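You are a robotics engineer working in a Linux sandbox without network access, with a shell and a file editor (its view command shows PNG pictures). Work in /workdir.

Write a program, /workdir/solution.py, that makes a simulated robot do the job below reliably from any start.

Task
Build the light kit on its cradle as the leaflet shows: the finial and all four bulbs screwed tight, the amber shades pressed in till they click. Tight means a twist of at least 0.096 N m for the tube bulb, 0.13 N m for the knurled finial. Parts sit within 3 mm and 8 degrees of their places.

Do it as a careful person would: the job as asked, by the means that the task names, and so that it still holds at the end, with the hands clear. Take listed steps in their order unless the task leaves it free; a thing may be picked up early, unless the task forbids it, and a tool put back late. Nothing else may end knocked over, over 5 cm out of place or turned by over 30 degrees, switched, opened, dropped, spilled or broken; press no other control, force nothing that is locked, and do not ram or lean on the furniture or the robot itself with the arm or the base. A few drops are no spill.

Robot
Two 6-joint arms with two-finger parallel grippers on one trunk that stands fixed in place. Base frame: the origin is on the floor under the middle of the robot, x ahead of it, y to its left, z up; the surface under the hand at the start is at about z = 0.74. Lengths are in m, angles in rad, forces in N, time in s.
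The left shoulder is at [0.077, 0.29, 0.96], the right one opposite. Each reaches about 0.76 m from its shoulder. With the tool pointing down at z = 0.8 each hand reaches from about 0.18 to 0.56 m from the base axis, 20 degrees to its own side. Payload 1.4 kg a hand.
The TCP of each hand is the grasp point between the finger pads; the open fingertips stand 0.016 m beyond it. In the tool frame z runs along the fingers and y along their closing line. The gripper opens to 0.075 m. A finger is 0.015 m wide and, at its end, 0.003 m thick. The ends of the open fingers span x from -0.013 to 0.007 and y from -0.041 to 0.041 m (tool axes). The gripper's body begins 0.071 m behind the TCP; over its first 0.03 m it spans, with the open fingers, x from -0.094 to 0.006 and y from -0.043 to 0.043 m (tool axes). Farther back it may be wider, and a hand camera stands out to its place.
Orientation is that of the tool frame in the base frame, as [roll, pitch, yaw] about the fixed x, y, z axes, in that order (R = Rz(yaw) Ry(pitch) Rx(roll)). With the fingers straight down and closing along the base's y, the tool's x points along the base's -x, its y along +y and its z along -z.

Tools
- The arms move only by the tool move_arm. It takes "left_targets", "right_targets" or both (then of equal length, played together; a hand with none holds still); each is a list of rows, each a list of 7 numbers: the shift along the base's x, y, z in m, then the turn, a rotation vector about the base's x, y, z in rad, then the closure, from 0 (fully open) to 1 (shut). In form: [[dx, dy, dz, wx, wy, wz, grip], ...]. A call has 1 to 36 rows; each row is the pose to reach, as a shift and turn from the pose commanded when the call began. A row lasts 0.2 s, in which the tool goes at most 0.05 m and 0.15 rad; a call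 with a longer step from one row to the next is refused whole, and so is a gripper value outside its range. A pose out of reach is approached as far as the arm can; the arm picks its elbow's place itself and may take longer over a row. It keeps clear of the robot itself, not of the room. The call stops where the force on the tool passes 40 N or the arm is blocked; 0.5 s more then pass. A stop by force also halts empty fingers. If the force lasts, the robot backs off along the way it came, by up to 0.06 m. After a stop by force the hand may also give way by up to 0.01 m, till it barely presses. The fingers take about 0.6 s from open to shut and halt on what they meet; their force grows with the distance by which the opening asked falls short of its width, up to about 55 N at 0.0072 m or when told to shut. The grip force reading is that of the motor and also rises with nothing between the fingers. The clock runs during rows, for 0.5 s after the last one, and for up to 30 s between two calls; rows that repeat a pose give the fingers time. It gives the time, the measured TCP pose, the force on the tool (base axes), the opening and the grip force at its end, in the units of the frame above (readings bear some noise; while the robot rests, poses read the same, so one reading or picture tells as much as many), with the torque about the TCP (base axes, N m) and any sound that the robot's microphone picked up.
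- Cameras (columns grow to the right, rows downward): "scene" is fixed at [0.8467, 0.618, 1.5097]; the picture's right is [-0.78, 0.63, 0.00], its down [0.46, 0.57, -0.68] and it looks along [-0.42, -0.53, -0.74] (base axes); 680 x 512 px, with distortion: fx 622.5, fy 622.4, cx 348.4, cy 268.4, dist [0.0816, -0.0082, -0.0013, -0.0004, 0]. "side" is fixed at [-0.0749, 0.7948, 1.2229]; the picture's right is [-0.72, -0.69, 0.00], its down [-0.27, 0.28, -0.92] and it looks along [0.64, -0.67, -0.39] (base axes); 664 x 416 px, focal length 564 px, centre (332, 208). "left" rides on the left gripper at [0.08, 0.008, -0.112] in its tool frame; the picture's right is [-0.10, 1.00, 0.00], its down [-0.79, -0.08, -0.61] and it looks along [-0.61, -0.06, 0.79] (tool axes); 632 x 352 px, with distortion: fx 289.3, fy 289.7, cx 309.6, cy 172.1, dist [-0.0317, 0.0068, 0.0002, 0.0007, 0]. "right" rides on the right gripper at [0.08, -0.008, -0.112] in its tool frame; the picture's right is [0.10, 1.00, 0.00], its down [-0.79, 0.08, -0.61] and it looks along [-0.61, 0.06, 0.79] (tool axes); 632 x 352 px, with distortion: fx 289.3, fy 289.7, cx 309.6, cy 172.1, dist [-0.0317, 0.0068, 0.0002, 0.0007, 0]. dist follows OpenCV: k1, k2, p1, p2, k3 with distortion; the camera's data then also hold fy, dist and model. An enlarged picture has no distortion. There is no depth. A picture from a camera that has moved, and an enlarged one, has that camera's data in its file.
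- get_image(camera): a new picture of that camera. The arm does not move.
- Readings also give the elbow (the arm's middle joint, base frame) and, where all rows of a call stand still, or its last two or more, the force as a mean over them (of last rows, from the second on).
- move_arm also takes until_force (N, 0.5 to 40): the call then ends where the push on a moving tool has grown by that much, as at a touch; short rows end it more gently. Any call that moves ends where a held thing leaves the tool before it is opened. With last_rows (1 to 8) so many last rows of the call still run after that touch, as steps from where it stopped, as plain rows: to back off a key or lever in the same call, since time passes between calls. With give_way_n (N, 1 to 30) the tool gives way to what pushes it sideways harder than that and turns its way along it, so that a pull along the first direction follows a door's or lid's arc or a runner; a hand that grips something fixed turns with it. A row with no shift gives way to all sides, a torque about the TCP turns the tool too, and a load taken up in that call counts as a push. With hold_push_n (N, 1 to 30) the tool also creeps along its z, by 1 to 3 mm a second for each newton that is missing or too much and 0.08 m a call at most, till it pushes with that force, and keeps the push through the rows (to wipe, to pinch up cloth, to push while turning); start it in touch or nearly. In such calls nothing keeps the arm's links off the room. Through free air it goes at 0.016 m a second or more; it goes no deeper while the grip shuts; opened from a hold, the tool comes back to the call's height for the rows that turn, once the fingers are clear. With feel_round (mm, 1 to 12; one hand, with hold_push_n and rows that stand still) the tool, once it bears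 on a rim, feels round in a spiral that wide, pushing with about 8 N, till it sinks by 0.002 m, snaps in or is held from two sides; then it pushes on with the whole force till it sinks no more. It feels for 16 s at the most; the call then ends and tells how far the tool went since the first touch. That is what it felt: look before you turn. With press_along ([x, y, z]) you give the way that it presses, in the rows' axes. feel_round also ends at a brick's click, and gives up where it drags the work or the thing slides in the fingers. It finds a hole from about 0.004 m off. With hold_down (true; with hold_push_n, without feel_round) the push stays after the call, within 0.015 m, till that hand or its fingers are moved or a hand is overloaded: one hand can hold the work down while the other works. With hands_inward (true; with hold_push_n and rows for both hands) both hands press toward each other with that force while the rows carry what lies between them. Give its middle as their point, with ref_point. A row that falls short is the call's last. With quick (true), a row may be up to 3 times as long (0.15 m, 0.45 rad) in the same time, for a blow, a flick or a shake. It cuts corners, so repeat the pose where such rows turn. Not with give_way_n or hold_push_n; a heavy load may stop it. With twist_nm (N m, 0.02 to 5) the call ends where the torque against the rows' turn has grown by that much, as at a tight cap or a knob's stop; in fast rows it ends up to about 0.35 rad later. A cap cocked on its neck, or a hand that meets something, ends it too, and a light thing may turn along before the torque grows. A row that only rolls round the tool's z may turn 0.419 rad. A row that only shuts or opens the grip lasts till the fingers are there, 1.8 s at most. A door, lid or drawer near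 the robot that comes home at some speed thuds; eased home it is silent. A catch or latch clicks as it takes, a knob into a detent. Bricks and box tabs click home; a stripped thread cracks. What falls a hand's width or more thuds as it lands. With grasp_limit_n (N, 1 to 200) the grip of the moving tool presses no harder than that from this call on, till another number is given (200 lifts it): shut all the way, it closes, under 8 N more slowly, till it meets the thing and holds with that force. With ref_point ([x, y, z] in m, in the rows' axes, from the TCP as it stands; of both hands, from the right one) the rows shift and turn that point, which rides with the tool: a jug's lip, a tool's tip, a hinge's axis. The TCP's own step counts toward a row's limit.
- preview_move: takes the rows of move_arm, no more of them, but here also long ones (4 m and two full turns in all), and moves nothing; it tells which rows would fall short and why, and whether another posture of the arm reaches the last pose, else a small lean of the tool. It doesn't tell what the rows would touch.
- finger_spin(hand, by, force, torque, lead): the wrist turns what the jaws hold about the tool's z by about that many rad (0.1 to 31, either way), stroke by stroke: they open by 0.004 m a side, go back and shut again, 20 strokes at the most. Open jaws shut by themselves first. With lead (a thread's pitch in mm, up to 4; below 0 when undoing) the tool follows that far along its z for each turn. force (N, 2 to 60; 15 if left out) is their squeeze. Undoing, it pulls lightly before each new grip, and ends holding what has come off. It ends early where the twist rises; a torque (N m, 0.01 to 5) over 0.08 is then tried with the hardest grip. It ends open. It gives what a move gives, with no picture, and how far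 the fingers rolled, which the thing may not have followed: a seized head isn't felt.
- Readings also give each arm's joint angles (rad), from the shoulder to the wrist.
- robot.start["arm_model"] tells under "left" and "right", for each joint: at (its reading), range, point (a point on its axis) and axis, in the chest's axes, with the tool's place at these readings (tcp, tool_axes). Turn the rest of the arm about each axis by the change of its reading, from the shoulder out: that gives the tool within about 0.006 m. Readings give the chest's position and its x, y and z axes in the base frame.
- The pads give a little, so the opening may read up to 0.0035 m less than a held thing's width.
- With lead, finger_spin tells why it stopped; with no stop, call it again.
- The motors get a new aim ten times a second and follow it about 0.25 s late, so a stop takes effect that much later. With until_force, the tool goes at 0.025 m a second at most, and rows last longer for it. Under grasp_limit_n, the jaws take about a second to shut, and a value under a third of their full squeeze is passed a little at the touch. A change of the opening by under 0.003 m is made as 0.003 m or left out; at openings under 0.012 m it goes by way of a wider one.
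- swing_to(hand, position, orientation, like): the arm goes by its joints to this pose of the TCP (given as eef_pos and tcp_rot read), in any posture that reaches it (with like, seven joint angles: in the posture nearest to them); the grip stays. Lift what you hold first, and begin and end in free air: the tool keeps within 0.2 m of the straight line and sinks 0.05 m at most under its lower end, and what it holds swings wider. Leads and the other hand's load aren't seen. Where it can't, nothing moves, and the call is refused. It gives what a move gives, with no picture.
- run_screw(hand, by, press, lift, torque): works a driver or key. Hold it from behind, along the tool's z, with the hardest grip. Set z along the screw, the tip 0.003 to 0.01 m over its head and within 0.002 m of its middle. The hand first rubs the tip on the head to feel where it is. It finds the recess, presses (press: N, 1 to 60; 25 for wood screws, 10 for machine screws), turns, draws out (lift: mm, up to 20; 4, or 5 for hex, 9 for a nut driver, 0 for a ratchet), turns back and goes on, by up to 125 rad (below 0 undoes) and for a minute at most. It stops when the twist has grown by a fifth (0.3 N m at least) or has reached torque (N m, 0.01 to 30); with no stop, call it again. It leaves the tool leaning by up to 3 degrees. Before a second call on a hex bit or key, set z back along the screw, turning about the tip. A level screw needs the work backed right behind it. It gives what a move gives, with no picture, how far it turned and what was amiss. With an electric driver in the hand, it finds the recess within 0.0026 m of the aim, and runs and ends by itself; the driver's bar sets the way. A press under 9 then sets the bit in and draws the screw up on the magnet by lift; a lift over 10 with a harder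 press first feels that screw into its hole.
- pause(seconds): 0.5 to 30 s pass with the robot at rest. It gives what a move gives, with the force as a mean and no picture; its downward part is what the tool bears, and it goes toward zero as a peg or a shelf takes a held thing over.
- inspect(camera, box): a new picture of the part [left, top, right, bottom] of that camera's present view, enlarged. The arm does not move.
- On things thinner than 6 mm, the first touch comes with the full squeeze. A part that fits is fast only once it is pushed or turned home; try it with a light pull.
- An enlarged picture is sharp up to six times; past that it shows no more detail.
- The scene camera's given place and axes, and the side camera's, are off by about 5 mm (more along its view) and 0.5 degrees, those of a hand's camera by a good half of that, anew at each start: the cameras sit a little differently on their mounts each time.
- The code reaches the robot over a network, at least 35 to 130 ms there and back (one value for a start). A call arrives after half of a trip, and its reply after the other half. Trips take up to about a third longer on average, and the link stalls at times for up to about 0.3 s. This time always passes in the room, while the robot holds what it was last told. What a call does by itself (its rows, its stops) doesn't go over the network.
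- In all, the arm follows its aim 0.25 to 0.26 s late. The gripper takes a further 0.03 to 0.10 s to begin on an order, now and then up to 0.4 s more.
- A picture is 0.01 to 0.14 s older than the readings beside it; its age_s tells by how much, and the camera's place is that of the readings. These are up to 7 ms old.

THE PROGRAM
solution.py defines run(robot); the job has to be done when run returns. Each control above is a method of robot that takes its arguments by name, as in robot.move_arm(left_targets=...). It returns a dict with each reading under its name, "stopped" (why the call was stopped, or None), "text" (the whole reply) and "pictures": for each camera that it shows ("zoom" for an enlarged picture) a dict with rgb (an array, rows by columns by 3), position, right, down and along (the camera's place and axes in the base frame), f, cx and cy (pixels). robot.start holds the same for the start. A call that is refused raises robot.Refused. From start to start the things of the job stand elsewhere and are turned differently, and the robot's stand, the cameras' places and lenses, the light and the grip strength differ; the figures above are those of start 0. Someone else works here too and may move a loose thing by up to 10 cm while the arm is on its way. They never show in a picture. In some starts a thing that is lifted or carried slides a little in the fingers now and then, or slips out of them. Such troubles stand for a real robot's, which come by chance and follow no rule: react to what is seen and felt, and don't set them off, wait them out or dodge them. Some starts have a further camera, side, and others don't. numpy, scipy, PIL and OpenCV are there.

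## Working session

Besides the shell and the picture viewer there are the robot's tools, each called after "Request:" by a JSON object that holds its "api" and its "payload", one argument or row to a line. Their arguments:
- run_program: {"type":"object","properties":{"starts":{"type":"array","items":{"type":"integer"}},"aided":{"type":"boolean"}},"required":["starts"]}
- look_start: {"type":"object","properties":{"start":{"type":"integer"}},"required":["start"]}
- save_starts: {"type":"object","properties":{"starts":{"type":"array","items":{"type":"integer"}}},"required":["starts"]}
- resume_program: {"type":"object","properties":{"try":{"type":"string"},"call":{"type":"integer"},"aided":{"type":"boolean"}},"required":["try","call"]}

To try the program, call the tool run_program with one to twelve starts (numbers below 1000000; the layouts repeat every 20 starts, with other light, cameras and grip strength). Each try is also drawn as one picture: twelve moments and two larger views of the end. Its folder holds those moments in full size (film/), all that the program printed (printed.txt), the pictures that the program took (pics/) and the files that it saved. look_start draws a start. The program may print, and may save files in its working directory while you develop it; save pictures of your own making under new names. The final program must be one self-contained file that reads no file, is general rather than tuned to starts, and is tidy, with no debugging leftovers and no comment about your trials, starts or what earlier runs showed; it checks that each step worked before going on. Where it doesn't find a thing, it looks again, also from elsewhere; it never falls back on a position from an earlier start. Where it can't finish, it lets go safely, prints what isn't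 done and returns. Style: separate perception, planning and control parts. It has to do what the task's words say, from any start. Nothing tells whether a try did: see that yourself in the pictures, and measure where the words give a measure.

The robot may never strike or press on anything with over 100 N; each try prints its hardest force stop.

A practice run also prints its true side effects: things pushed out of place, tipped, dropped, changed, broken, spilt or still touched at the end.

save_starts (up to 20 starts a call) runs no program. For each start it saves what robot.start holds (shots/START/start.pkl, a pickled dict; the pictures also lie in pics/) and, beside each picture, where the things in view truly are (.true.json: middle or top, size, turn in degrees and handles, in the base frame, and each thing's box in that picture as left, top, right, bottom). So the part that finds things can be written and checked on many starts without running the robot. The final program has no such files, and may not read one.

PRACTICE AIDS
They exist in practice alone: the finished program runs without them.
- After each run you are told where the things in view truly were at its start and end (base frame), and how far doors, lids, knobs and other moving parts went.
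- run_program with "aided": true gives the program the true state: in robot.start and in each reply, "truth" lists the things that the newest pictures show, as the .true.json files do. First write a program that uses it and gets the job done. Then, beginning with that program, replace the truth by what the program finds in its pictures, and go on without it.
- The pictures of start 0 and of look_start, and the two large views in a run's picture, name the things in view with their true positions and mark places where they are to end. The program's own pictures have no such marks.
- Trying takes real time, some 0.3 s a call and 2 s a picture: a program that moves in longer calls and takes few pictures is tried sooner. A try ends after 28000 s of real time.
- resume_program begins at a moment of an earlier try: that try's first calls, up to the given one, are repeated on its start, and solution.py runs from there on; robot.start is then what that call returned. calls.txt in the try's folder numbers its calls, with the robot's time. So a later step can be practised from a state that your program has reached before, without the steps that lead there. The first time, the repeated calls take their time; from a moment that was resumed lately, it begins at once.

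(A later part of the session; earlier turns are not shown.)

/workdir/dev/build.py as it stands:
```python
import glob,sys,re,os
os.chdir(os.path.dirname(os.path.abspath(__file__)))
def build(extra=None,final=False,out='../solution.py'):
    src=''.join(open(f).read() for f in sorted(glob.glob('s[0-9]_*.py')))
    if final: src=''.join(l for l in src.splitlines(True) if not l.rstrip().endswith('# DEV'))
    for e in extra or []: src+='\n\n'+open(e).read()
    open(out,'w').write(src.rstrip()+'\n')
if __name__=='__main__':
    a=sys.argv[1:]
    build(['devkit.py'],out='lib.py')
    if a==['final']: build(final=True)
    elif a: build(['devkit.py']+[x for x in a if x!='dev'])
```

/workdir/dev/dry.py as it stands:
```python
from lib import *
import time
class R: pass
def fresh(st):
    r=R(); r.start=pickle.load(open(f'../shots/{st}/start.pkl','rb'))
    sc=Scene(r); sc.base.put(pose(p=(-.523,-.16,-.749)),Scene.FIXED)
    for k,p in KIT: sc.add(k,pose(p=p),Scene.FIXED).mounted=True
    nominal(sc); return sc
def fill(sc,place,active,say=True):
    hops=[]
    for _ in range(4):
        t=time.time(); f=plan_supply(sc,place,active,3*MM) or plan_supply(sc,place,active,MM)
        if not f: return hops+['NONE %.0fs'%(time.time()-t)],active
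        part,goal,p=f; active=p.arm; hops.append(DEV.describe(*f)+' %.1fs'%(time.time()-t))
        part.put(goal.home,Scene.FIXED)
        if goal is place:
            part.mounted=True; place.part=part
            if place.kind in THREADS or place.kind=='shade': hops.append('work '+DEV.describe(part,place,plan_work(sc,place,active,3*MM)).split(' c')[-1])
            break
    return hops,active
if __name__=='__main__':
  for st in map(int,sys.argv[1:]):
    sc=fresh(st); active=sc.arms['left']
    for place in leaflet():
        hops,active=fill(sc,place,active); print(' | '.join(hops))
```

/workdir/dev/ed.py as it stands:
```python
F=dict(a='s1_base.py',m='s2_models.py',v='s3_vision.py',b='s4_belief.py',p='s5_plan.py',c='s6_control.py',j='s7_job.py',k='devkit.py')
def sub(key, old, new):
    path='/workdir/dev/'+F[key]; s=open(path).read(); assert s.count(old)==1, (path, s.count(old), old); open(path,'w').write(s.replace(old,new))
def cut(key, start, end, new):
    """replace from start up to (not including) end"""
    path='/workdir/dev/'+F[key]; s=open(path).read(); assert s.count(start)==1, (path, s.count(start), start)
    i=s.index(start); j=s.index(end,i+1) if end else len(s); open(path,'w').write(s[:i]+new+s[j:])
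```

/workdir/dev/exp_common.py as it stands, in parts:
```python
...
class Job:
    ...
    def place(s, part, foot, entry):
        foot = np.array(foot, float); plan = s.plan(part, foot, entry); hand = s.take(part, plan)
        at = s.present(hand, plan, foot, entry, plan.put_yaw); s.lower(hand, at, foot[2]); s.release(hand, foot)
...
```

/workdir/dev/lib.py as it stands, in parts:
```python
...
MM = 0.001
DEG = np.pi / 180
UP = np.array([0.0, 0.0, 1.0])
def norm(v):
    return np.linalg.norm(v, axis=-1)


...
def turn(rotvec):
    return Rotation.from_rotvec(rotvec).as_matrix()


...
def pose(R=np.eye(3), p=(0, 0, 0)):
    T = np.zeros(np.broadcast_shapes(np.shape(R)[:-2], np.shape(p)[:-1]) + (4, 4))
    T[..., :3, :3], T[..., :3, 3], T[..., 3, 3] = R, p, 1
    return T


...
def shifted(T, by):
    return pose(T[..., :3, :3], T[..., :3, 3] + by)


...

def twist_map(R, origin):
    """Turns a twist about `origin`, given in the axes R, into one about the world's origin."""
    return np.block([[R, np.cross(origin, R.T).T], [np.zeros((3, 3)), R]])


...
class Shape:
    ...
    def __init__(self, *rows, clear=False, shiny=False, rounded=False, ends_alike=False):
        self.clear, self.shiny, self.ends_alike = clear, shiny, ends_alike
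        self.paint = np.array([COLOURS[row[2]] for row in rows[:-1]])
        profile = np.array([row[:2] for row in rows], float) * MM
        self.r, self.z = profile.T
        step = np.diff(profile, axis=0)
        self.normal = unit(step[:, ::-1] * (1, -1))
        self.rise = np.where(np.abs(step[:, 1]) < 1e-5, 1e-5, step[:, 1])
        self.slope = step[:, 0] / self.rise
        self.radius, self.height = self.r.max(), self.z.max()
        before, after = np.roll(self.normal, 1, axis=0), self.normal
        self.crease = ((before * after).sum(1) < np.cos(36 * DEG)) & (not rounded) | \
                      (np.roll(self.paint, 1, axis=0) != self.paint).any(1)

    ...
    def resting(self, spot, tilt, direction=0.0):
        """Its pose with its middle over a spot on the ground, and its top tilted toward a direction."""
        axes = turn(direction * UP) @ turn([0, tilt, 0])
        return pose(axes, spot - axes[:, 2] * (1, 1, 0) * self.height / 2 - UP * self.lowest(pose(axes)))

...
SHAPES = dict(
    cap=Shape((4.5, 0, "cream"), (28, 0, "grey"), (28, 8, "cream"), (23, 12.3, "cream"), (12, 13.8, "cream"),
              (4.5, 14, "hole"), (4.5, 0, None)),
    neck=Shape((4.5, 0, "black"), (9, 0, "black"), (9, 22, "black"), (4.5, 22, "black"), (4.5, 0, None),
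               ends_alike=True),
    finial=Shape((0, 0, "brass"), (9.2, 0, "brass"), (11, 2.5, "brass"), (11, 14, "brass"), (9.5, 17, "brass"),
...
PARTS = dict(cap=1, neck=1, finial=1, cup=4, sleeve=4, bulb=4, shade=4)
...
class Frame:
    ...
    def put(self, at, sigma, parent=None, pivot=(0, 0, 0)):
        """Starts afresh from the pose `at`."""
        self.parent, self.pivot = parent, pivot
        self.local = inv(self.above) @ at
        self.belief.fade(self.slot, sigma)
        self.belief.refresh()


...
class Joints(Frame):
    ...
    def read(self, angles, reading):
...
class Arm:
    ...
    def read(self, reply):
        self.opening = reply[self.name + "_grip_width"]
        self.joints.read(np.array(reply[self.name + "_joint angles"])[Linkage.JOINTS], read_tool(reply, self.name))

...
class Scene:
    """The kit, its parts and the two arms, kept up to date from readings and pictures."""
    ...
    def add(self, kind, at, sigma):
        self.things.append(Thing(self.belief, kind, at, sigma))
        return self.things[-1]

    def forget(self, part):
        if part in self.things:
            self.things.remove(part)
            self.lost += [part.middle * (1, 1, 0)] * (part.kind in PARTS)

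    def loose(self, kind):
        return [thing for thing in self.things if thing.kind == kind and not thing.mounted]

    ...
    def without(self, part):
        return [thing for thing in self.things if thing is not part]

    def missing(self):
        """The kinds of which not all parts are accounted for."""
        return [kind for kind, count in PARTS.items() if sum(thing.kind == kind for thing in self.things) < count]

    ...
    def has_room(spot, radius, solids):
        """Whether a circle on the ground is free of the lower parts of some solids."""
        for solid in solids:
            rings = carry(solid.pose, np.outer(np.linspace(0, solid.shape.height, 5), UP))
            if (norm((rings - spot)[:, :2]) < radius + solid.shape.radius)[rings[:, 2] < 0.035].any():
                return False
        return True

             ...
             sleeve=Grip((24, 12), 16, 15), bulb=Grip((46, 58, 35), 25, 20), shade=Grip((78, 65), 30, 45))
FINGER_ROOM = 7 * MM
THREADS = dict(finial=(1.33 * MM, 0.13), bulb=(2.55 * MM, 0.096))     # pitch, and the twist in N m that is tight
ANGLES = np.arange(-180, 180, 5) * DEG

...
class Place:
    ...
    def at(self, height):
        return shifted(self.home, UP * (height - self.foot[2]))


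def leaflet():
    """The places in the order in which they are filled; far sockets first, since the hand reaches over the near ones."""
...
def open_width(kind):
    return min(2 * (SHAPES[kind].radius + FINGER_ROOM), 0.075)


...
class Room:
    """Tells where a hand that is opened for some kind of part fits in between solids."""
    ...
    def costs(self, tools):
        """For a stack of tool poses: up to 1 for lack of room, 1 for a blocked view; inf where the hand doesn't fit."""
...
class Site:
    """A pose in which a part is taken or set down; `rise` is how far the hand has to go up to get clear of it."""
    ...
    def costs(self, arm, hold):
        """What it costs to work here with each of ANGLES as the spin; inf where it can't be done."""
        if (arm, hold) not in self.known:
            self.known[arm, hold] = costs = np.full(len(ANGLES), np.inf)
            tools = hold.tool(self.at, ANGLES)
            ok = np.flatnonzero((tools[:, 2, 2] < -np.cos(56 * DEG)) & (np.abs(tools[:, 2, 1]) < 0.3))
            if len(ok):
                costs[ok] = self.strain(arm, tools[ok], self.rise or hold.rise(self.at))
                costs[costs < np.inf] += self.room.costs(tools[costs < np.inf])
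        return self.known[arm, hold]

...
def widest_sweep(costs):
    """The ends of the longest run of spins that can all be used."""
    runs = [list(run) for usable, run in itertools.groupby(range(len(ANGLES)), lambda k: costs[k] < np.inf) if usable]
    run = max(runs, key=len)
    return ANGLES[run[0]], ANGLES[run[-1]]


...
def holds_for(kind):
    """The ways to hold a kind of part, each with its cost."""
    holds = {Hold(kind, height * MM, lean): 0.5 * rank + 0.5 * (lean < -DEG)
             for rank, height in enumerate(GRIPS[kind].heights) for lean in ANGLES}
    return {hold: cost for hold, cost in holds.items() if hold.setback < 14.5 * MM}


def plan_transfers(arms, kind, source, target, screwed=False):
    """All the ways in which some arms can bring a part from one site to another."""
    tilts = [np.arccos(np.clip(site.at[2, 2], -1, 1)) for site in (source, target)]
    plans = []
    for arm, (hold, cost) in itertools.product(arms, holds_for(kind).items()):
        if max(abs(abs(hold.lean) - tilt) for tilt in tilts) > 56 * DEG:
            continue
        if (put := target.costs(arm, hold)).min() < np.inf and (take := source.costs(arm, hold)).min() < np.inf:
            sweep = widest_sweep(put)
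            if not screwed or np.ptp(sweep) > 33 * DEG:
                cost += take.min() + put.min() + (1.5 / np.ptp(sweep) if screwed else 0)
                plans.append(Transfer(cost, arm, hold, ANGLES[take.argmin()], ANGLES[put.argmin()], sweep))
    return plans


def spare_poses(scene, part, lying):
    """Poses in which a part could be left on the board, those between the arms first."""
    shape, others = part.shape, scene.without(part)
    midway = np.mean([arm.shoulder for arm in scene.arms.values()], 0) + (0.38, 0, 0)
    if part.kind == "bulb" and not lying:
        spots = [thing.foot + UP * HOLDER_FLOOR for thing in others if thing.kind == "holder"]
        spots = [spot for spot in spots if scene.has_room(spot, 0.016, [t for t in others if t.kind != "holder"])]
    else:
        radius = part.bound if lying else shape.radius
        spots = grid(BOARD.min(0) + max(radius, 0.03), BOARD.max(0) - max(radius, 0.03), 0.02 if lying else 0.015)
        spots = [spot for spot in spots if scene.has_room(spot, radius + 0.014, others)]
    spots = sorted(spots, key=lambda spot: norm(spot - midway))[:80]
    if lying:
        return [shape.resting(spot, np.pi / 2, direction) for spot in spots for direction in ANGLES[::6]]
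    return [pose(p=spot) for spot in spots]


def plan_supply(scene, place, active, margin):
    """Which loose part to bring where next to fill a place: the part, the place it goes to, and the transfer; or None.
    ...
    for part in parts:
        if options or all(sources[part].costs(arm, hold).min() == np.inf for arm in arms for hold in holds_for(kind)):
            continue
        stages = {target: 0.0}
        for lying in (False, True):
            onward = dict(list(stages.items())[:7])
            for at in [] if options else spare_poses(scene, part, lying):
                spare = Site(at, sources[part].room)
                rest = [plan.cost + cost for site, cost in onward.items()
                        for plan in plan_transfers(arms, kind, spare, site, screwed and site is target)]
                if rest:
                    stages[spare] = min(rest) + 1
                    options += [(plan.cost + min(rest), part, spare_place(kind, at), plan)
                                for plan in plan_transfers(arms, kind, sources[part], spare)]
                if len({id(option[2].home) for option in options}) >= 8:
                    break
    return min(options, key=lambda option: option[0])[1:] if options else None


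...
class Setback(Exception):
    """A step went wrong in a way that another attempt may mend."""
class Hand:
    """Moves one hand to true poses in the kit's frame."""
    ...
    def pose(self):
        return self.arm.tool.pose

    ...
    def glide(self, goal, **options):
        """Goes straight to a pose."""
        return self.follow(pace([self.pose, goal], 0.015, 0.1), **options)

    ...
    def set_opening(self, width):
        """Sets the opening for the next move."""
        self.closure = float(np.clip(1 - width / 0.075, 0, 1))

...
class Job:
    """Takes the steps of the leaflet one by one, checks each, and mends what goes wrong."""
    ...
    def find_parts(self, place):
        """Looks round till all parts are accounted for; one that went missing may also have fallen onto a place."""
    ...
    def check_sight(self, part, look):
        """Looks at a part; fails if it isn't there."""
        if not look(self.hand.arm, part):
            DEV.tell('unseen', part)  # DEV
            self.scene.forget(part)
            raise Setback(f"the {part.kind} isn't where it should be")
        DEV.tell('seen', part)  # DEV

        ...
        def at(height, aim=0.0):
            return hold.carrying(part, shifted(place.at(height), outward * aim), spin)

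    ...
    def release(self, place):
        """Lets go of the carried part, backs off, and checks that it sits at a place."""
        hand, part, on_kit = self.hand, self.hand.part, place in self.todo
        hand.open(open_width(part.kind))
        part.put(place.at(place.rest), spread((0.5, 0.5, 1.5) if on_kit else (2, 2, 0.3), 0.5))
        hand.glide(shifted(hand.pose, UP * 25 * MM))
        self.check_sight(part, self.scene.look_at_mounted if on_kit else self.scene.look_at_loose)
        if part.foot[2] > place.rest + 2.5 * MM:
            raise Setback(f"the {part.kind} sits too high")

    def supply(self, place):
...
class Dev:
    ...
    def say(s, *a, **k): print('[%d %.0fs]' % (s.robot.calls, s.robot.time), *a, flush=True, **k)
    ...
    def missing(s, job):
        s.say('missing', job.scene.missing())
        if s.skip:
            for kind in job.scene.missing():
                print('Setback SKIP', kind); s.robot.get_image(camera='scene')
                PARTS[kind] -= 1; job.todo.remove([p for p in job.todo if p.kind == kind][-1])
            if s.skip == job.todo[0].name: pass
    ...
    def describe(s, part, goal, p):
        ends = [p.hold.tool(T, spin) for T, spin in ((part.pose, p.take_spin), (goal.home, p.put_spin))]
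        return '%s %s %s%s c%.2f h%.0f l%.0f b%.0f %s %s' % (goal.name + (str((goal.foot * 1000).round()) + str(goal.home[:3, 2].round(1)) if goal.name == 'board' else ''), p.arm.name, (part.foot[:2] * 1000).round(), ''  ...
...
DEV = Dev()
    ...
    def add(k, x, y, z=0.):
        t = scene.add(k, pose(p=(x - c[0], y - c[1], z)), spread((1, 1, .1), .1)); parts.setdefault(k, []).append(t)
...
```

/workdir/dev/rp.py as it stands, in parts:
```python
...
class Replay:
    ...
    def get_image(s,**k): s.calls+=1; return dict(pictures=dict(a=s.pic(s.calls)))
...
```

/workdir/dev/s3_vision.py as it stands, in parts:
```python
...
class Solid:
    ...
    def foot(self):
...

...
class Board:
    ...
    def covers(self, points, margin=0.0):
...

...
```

```bash
cd /workdir/dev; cat t41.py; cat > t52.py <<'E'
from dry import *
for kind,spot in (('cap',(-.152,-.01)),('cap',(-.13,.02)),('cup',(-.02,-.18)),('cup',(.07,-.27))):
    sc=fresh(0); part=min(sc.loose(kind),key=lambda p:norm(p.foot[:2]-spot))
    for p in sc.loose(kind):
        if p is not part: p.mounted=True
    part.put(SHAPES[kind].resting(np.r_[spot,0],np.pi),Scene.FIXED)
    room=Room(kind,sc.without(part),3*MM); src=Site(part.pose,room)
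    ok=[(a.name,round(h.height*1000),round(h.lean/DEG)) for a in sc.arms.values() for h in holds_for(kind) if src.costs(a,h).min()<np.inf]
    print(kind,spot,'take',ok)
    for tilt in (90,):
        ly=[Site(SHAPES[kind].resting(np.array([-.15,.0,0]),tilt*DEG,d),room) for d in ANGLES[::6]]
        print(' edge',sorted({(round(h.height*1000),round(h.lean/DEG)) for s in ly for a in sc.arms.values() for h in holds_for(kind) if s.costs(a,h).min()<np.inf}))
    print(fill(sc,[p for p in leaflet() if p.kind==kind][-1],sc.arms['left'])[0])
E
python3 t52.py
```

```text
"""recoverability of fallen parts"""
from dry import *
def staged(kind,st=0):
    sc=fresh(st); todo=leaflet(); last=[p for p in todo if p.kind==kind][-1]
    for p in todo:
        if p is last: break
        t=sc.loose(p.kind)[0]; t.put(p.home,Scene.FIXED); t.mounted=True; p.part=t
    return sc,last
def clash(sc,part):
    P=part.points; P=np.vstack([P,(P+np.roll(P,16,0))/2,(P+part.middle)/2])
    for t in sc.without(part):
        q=carry(inv(t.pose),P); r=norm(q[:,:2]); z=t.shape.z; k=z.argmax()
        if ((q[:,2]>z.min())&(q[:,2]<z.max())&(r<np.interp(q[:,2],z[:k+1]+1e-7*np.arange(k+1),t.shape.r[:k+1]))).any(): return True
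    return False
AREA=dict(neck=((-190,-20),(-60,150)),finial=((-190,-150),(-60,20)),sleeve=((-190,80),(0,355)),bulb=((-190,-355),(120,-90)),shade=((-170,110),(110,350)),cap=((-170,-60),(-60,60)),cup=((-60,-320),(110,-120)))
if __name__=='__main__':
  kind=sys.argv[1]; rng=np.random.default_rng(1); n=0; res=[]
  while n<int(sys.argv[2]):
    sc,place=staged(kind); part=sc.loose(kind)[0]
    spot=np.r_[rng.uniform(*AREA[kind]),0]*MM; d=rng.uniform(0,2*np.pi)
    part.put(part.shape.resting(spot,np.pi if kind in('cap','cup') else np.pi/2,d),Scene.FIXED)
    if part.shape.ends_alike and part.axis[0]>0: continue
    if clash(sc,part): continue
    n+=1; t=time.time(); src=Site(part.pose,Room(kind,sc.without(part),MM))
    can=any(src.costs(a,h).min()<np.inf for a in sc.arms.values() for h in holds_for(kind))
    hops,_=fill(sc,place,sc.arms['left']); hops=[h for h in hops if not h.startswith('work')]
    print(kind,(spot[:2]*1000).round(),'%3.0f'%(d/DEG),'grip' if can else 'NOGRIP',len(hops),'OK' if part.mounted else 'FAIL','%.0fs'%(time.time()-t),flush=True)
cap (-0.152, -0.01) take [('left', 5, -180), ('left', 5, -175), ('left', 5, -170), ('left', 5, -165), ('left', 5, -160), ('left', 5, -155), ('left', 5, -150), ('left', 5, -145), ('left', 5, -140), ('left', 5, -135), ('left', 5, -130), ('left', 5, 135), ('left', 5, 140), ('left', 5, 145), ('left', 5, 150), ('left', 5, 155), ('left', 5, 160), ('left', 5, 165), ('left', 5, 170), ('left', 5, 175), ('left', 3, -180), ('left', 3, -175), ('left', 3, -170), ('left', 3, -165), ('left', 3, -160), ('left', 3, -155), ('left', 3, -150), ('left', 3, -145), ('left', 3, -140), ('left', 3, -135), ('left', 3, -130), ('left', 3, 135), ('left', 3, 140), ('left', 3, 145), ('left', 3, 150), ('left', 3, 155), ('left', 3, 160), ('left', 3, 165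), ('left', 3, 170), ('left', 3, 175), ('right', 5, -160), ('right', 5, -155), ('right', 5, -150), ('right', 5, -145), ('right', 5, -140), ('right', 5, -135), ('right', 5, -130), ('right', 5, 135), ('right', 5, 140), ('right', 5, 145), ('right', 5, 150), ('right', 5, 155), ('right', 5, 160), ('right', 5, 165), ('right', 5, 170), ('right', 3, -160), ('right', 3, -155), ('right', 3, -150), ('right', 3, -145), ('right', 3, -140), ('right', 3, -135), ('right', 3, -130), ('right', 3, 135), ('right', 3, 140), ('right', 3, 145), ('right', 3, 150), ('right', 3, 155), ('right', 3, 160), ('right', 3, 165), ('right', 3, 170)]
 edge [(3, -145), (3, -140), (3, -135), (3, -130), (3, -125), (3, -120), (3, -115), (3, -110), (3, -105), (3, -100), (3, -95), (3, -90), (3, -85), (3, -80), (3, -75), (3, -70), (3, -65), (3, 65), (3, 70), (3, 75), (3, 80), (3, 85), (3, 90), (3, 95), (3, 100), (3, 105), (3, 110), (3, 115), (3, 120), (3, 125), (3, 130), (3, 135), (3, 140), (3, 145), (5, -145), (5, -140), (5, -135), (5, -130), (5, -125), (5, -120), (5, -115), (5, -110), (5, -105), (5, -100), (5, -95), (5, -90), (5, -85), (5, -80), (5, -75), (5, -70), (5, -65), (5, 65), (5, 70), (5, 75), (5, 80), (5, 85), (5, 90), (5, 95), (5, 100), (5, 105), (5, 110), (5, 115), (5, 120), (5, 125), (5, 135), (5, 140), (5, 145)]
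['NONE 1s']
cap (-0.13, 0.02) take [('left', 5, -180), ('left', 5, -175), ('left', 5, -170), ('left', 5, -165), ('left', 5, -160), ('left', 5, -155), ('left', 5, -150), ('left', 5, -145), ('left', 5, -140), ('left', 5, -135), ('left', 5, -130), ('left', 5, 140), ('left', 5, 145), ('left', 5, 150), ('left', 5, 155), ('left', 5, 160), ('left', 5, 165), ('left', 5, 170), ('left', 5, 175), ('left', 3, -180), ('left', 3, -175), ('left', 3, -170), ('left', 3, -165), ('left', 3, -160), ('left', 3, -155), ('left', 3, -150), ('left', 3, -145), ('left', 3, -140), ('left', 3, -135), ('left', 3, -130), ('left', 3, 140), ('left', 3, 145), ('left', 3, 150), ('left', 3, 155), ('left', 3, 160), ('left', 3, 165), ('left', 3, 170), ('left', 3, 175), ('right', 5, -150), ('right', 5, -145), ('right', 5, -140), ('right', 5, -135), ('right', 5, -130), ('right', 3, -150), ('right', 3, -145), ('right', 3, -140), ('right', 3, -135), ('right', 3, -130)]
 edge [(3, -145), (3, -140), (3, -135), (3, -130), (3, -125), (3, -120), (3, -115), (3, -110), (3, -105), (3, -100), (3, -95), (3, -90), (3, -85), (3, -80), (3, -75), (3, -70), (3, -65), (3, 65), (3, 70), (3, 75), (3, 80), (3, 85), (3, 90), (3, 95), (3, 100), (3, 105), (3, 110), (3, 115), (3, 120), (3, 125), (3, 130), (3, 135), (3, 140), (3, 145), (5, -145), (5, -140), (5, -135), (5, -130), (5, -125), (5, -120), (5, -115), (5, -110), (5, -105), (5, -100), (5, -95), (5, -90), (5, -85), (5, -80), (5, -75), (5, -70), (5, -65), (5, 65), (5, 70), (5, 75), (5, 80), (5, 85), (5, 90), (5, 95), (5, 100), (5, 105), (5, 110), (5, 115), (5, 120), (5, 125), (5, 135), (5, 140), (5, 145)]
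['NONE 1s']
cup (-0.02, -0.18) take [('left', 5, -160), ('left', 5, -155), ('left', 5, -150), ('left', 5, -145), ('left', 5, -140), ('left', 5, -135), ('right', 8, -180), ('right', 8, -165), ('right', 8, 170), ('right', 8, 175), ('right', 5, -180), ('right', 5, -165), ('right', 5, -160), ('right', 5, -155), ('right', 5, -150), ('right', 5, -145), ('right', 5, -140), ('right', 5, -135), ('right', 5, 145), ('right', 5, 150), ('right', 5, 155), ('right', 5, 160), ('right', 5, 165), ('right', 5, 170), ('right', 5, 175)]
 edge [(5, -145), (5, -140), (5, -135), (5, -130), (5, -125), (5, -120), (5, -115), (5, -110), (5, -105), (5, -100), (5, -95), (5, -90), (5, -85), (5, -80), (5, -75), (5, -70), (5, -65), (5, 65), (5, 70), (5, 75), (5, 80), (5, 85), (5, 90), (5, 95), (5, 100), (5, 105), (5, 110), (5, 115), (5, 120), (5, 125), (5, 145), (8, -125), (8, -120), (8, -115), (8, -110), (8, -105), (8, -100), (8, -95), (8, -90), (8, -85), (8, -80), (8, -75), (8, -70), (8, -65), (8, -35), (8, 35), (8, 40), (8, 45), (8, 50), (8, 65), (8, 70), (8, 75), (8, 80), (8, 85), (8, 90), (8, 95), (8, 100), (8, 105), (8, 110), (8, 115), (8, 120), (8, 125)]
['NONE 7s']
cup (0.07, -0.27) take [('right', 5, -155), ('right', 5, -150), ('right', 5, -145), ('right', 5, -140), ('right', 5, -135), ('right', 5, 145), ('right', 5, 150), ('right', 5, 155), ('right', 5, 160)]
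 edge [(5, -145), (5, -140), (5, -135), (5, -130), (5, -125), (5, -120), (5, -115), (5, -110), (5, -105), (5, -100), (5, -95), (5, -90), (5, -85), (5, -80), (5, -75), (5, -70), (5, -65), (5, 65), (5, 70), (5, 75), (5, 80), (5, 85), (5, 90), (5, 95), (5, 100), (5, 105), (5, 110), (5, 115), (5, 120), (5, 125), (5, 145), (8, -125), (8, -120), (8, -115), (8, -110), (8, -105), (8, -100), (8, -95), (8, -90), (8, -85), (8, -80), (8, -75), (8, -70), (8, -65), (8, -35), (8, 35), (8, 40), (8, 45), (8, 50), (8, 65), (8, 70), (8, 75), (8, 80), (8, 85), (8, 90), (8, 95), (8, 100), (8, 105), (8, 110), (8, 115), (8, 120), (8, 125)]
['NONE 5s']
```

```bash
cd /workdir/dev; python3 - <<'E'
from ed import *
sub('p','''    tilts = [np.arccos(np.clip(site.at[2, 2], -1, 1)) for site in (source, target)]
    plans = []
    for arm, (hold, cost) in itertools.product(arms, holds_for(kind).items()):
        if max(abs(abs(hold.lean) - tilt) for tilt in tilts) > 56 * DEG:
            continue
        if (put := target.costs(arm, hold)).min() < np.inf and (take := source.costs(arm, hold)).min() < np.inf:
            sweep = widest_sweep(put)
''','''    sites = sorted((source, target), key=lambda site: -len(site.known))
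    tilts, plans = [tilt_of(site.at) for site in sites], []
    for arm, (hold, cost) in itertools.product(arms, holds_for(kind).items()):
        if all(abs(abs(hold.lean) - tilt) < MAX_LEAN for tilt in tilts) and \\
                all(site.costs(arm, hold).min() < np.inf for site in sites):
            take, put = source.costs(arm, hold), target.costs(arm, hold)
            sweep = widest_sweep(put)
''')
sub('p','''(tools[:, 2, 2] < -np.cos(56 * DEG))''','''(tools[:, 2, 2] < -np.cos(MAX_LEAN))''')
sub('p','''FINGER_ROOM = 7 * MM
''','''FINGER_ROOM = 7 * MM
MAX_LEAN = 56 * DEG     # of the fingers, from straight down
''')
sub('a','''def twist_map(R, origin):''','''def tilt_of(T):
    return np.arccos(np.clip(T[..., 2, 2], -1, 1))


def twist_map(R, origin):''')
sub('m','''        self.radius, self.height = self.r.max(), self.z.max()
''','''        self.radius, self.height = self.r.max(), self.z.max()
        self.flat = self.height < self.radius
''')
sub('p','''    """Poses in which a part could be left on the board, those between the arms first."""''',
'''    """Poses in which a part could be left on the board, those between the arms first.

    A flat part isn't laid down, but leant so far that it topples the right way up.
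    """''')
sub('p','''        radius = part.bound if lying else shape.radius
''','''        radius = part.bound * (1 + 0.4 * shape.flat) if lying else shape.radius
''')
sub('p','''        return [shape.resting(spot, np.pi / 2, direction) for spot in spots for direction in ANGLES[::6]]
''','''        return [shape.resting(spot, tilt * DEG, direction) for tilt in ((40, 70, 75, 80) if shape.flat else (90,))
                for spot in spots for direction in ANGLES[::6]]
''')
sub('p','''                rest = [plan.cost + cost for site, cost in onward.items()
                        for plan in plan_transfers(arms, kind, spare, site, screwed and site is target)]
''','''                rest = [10 * tilt_of(at)] if lying and part.shape.flat else \\
                    [plan.cost + cost for site, cost in onward.items()
                     for plan in plan_transfers(arms, kind, spare, site, screwed and site is target)]
''')
sub('j','''        hand.glide(shifted(hand.pose, UP * 25 * MM))
        self.check_sight(part, self.scene.look_at_mounted''','''        hand.glide(shifted(hand.pose, UP * 25 * MM))
        if part.shape.flat and not part.upright:
            self.scene.forget(part)
            return self.find_parts(self.todo[0])
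        self.check_sight(part, self.scene.look_at_mounted''')
sub('j','''        """Lets go of the carried part, backs off, and checks that it sits at a place."""''',
'''        """Lets go of the carried part, backs off, and checks that it sits at a place, or looks where it has toppled."""''')
E
python3 build.py; cat > t52.py <<'E'
from dry import *
for kind,spot,tilt in (('cap',(-.152,-.01),180),('cap',(-.13,.02),180),('cap',(-.095,-.01),180),('cap',(-.14,.0),90),('cup',(-.02,-.18),180),('cup',(.07,-.27),180),('cup',(.07,-.18),180),('cup',(-.02,-.27),180),('cup',(-.02,-.27),90)):
    sc=fresh(0); part=min(sc.loose(kind),key=lambda p:norm(p.foot[:2]-spot))
    if kind=='cup':
        for p,pl in zip([p for p in sc.loose(kind) if p is not part],leaflet()[3:]): p.mounted=True; p.put(pl.home,Scene.FIXED)
    part.put(SHAPES[kind].resting(np.r_[spot,0],tilt*DEG),Scene.FIXED); t=time.time()
    f=plan_supply(sc,[p for p in leaflet() if p.kind==kind][-1],sc.arms['left'],3*MM) or plan_supply(sc,[p for p in leaflet() if p.kind==kind][-1],sc.arms['left'],MM)
    print(kind,spot,tilt,f and (round(tilt_of(f[1].home)/DEG),DEV.describe(*f)),'%.0fs'%(time.time()-t))
E
python3 t52.py
```

```text
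cap (-0.152, -0.01) 180 None 1s
cap (-0.13, 0.02) 180 None 1s
cap (-0.095, -0.01) 180 None 1s
cap (-0.14, 0.0) 90 None 1s
cup (-0.02, -0.18) 180 (80, 'board[  17. -274.   29.][0.  1.  0.2] right [ -20. -180.][ 0.  0. -1.] c3.92 h5 l-135 b13 80/45 -90/-55 [-180. -180.]') 5s
cup (0.07, -0.27) 180 (80, 'board[  17. -274.   29.][0.  1.  0.2] right [  70. -270.][ 0.  0. -1.] c3.71 h5 l-135 b13 30/45 -90/-55 [-180. -180.]') 4s
cup (0.07, -0.18) 180 (80, 'board[  17. -274.   29.][0.  1.  0.2] right [  70. -180.][ 0.  0. -1.] c3.72 h5 l-135 b13 40/45 -90/-55 [-180. -180.]') 4s
cup (-0.02, -0.27) 180 (80, 'board[  17. -274.   29.][0.  1.  0.2] right [ -20. -270.][ 0.  0. -1.] c4.72 h5 l-135 b13 10/45 -90/-55 [-180. -180.]') 5s
cup (-0.02, -0.27) 90 (40, 'board[  -3. -152.   19.][0.  0.6 0.8] right [ -26. -270.][1. 0. 0.] c3.21 h5 l90 b0 0/0 90/50 [-5.  5.]') 3s
```

```bash
cd /workdir/dev; python3 - <<'E'
from ed import *
sub('p','''        radius = part.bound * (1 + 0.4 * shape.flat) if lying else shape.radius
''','''        radius = part.bound if lying else shape.radius
''')
sub('p','''    if lying:
        return [shape.resting(spot, tilt * DEG, direction) for tilt in ((40, 70, 75, 80) if shape.flat else (90,))
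                for spot in spots for direction in ANGLES[::6]]
    return [pose(p=spot) for spot in spots]
''','''    if not lying:
        return [pose(p=spot) for spot in spots]
    if not shape.flat:
        return [shape.resting(spot, np.pi / 2, direction) for spot in spots for direction in ANGLES[::6]]
    leant = [(spot + turn(direction * UP)[:, 0] * shape.radius * (1.2 - np.cos(tilt)), tilt, direction)
             for tilt in np.array([40, 70, 75, 80]) * DEG for spot in spots for direction in ANGLES[::6]]
    return [shape.resting(*way) for way in leant if scene.has_room(way[0], 0.02, others) and scene.board.covers(way[0], -0.01)]
''')
E
python3 build.py; python3 t52.py
```

```text
cap (-0.152, -0.01) 180 (80, 'board[-96. -30.  28.][ 0.9 -0.5  0.2] left [-152.  -10.][ 0.  0. -1.] c2.54 h5 l135 b14 -150/-45 -30/55 [-10.  10.]') 2s
cap (-0.13, 0.02) 180 (80, 'board[-136.   12.   28.][0.9 0.5 0.2] left [-130.   20.][ 0.  0. -1.] c3.60 h5 l-130 b13 -40/50 -150/-50 [-180. -175.]') 2s
cap (-0.095, -0.01) 180 (80, 'board[-136.   12.   28.][0.9 0.5 0.2] left [-95. -10.][ 0.  0. -1.] c3.56 h5 l-130 b13 -20/50 -150/-50 [-180. -175.]') 2s
cap (-0.14, 0.0) 90 (40, 'board[-108.  -23.   18.][ 0.6 -0.3  0.8] left [-147.    0.][1. 0. 0.] c1.38 h5 l75 b0 -0/-15 -30/35 [-10.  10.]') 1s
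cup (-0.02, -0.18) 180 (80, 'board[   5. -276.   29.][0.  1.  0.2] right [ -20. -180.][ 0.  0. -1.] c3.92 h5 l-135 b13 80/45 -90/-55 [-180. -180.]') 8s
cup (0.07, -0.27) 180 (80, 'board[   5. -276.   29.][0.  1.  0.2] right [  70. -270.][ 0.  0. -1.] c3.72 h5 l-135 b13 30/45 -90/-55 [-180. -180.]') 7s
cup (0.07, -0.18) 180 (80, 'board[   5. -276.   29.][0.  1.  0.2] right [  70. -180.][ 0.  0. -1.] c3.72 h5 l-135 b13 40/45 -90/-55 [-180. -180.]') 7s
cup (-0.02, -0.27) 180 (80, 'board[   5. -276.   29.][0.  1.  0.2] right [ -20. -270.][ 0.  0. -1.] c4.73 h5 l-135 b13 10/45 -90/-55 [-180. -180.]') 8s
cup (-0.02, -0.27) 90 (40, 'board[ -15. -151.   19.][0.  0.6 0.8] right [ -26. -270.][1. 0. 0.] c3.20 h5 l90 b0 0/0 90/50 [-5.  5.]') 6s
```

```bash
cd /workdir/dev; cat > cfg_drop2.py <<'E'
START=int(os.getcwd().split('_start')[-1]); RNG=np.random.default_rng(START)
CHANCE=globals().get('CHANCE') or dict(cap=.7,neck=.5,finial=.5,cup=.4,sleeve=.3,bulb=.3,shade=.3); DEV.left=None; DEV.tried=set()
_attach=Scene.attach
def attach(sc,arm,part,height):
    _attach(sc,arm,part,height); name=DEV.job.todo[0].name; DEV.left=None
    if name not in DEV.tried:
        DEV.tried.add(name)
        if RNG.random()<CHANCE.get(part.kind,0): DEV.left=RNG.uniform(.015,.22)
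Scene.attach=attach
_send=Hand.send
def send(hand,shifts,**o):
    if DEV.left is not None and hand.part and 'until_force' not in o:
        way=np.cumsum(norm(np.diff(np.vstack([np.zeros(3),np.array(shifts)[:,:3]]),axis=0)))
        if way[-1]>DEV.left:
            n=int(np.argmax(way>DEV.left)); DEV.left=None; hand.set_opening(open_width(hand.part.kind))
            DEV.say('DROP',DEV.job.todo[0].name,((hand.part.foot+shifts[n][:3])*1000).round())
            rows=[[*map(float,s),1.0 if k<n else hand.closure] for k,s in enumerate(shifts[:n+4])]
            hand.reply=hand.robot.move_arm(**{hand.name+'_targets':rows}); hand.scene.read(hand.reply); hand.load=hand.FREE
            DEV.say('heard',hand.heard); raise Setback('injected')
        DEV.left-=way[-1]
    if 'until_force' in o and hand.part: DEV.left=None
    return _send(hand,shifts,**o)
Hand.send=send
_work=Job.work
def work(self):
    DEV.job=self; self.ATTEMPTS=5; failed=[]
    if 'ONLY' in globals(): self.todo=[p for p in self.todo if p.kind in ONLY]
    while self.todo:
        _work(self)
        if self.todo:
            p=self.todo.pop(0); failed.append(p.name); self.setbacks=0; self.scene.lost=[]; self.robot.get_image(camera='scene'); DEV.say('GIVE UP',p.name)
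            for t in self.scene.loose(p.kind):
                if not t.upright: t.mounted=True
            if p.kind in self.scene.missing(): PARTS[p.kind]-=1
            if p.kind in ('cap','neck'): self.todo=[q for q in self.todo if q.kind not in ('neck','finial')]
            if p.kind=='cup': self.todo=[q for q in self.todo if q.name not in (p.name[:-3]+'sleeve',p.name[:-3]+'shade')]
    print('failed',failed)
Job.work=work
Job.screw_down=Job.press_home=lambda s,p:None
E
python3 build.py dev cfg_drop2.py
```

```text
(no output)
```

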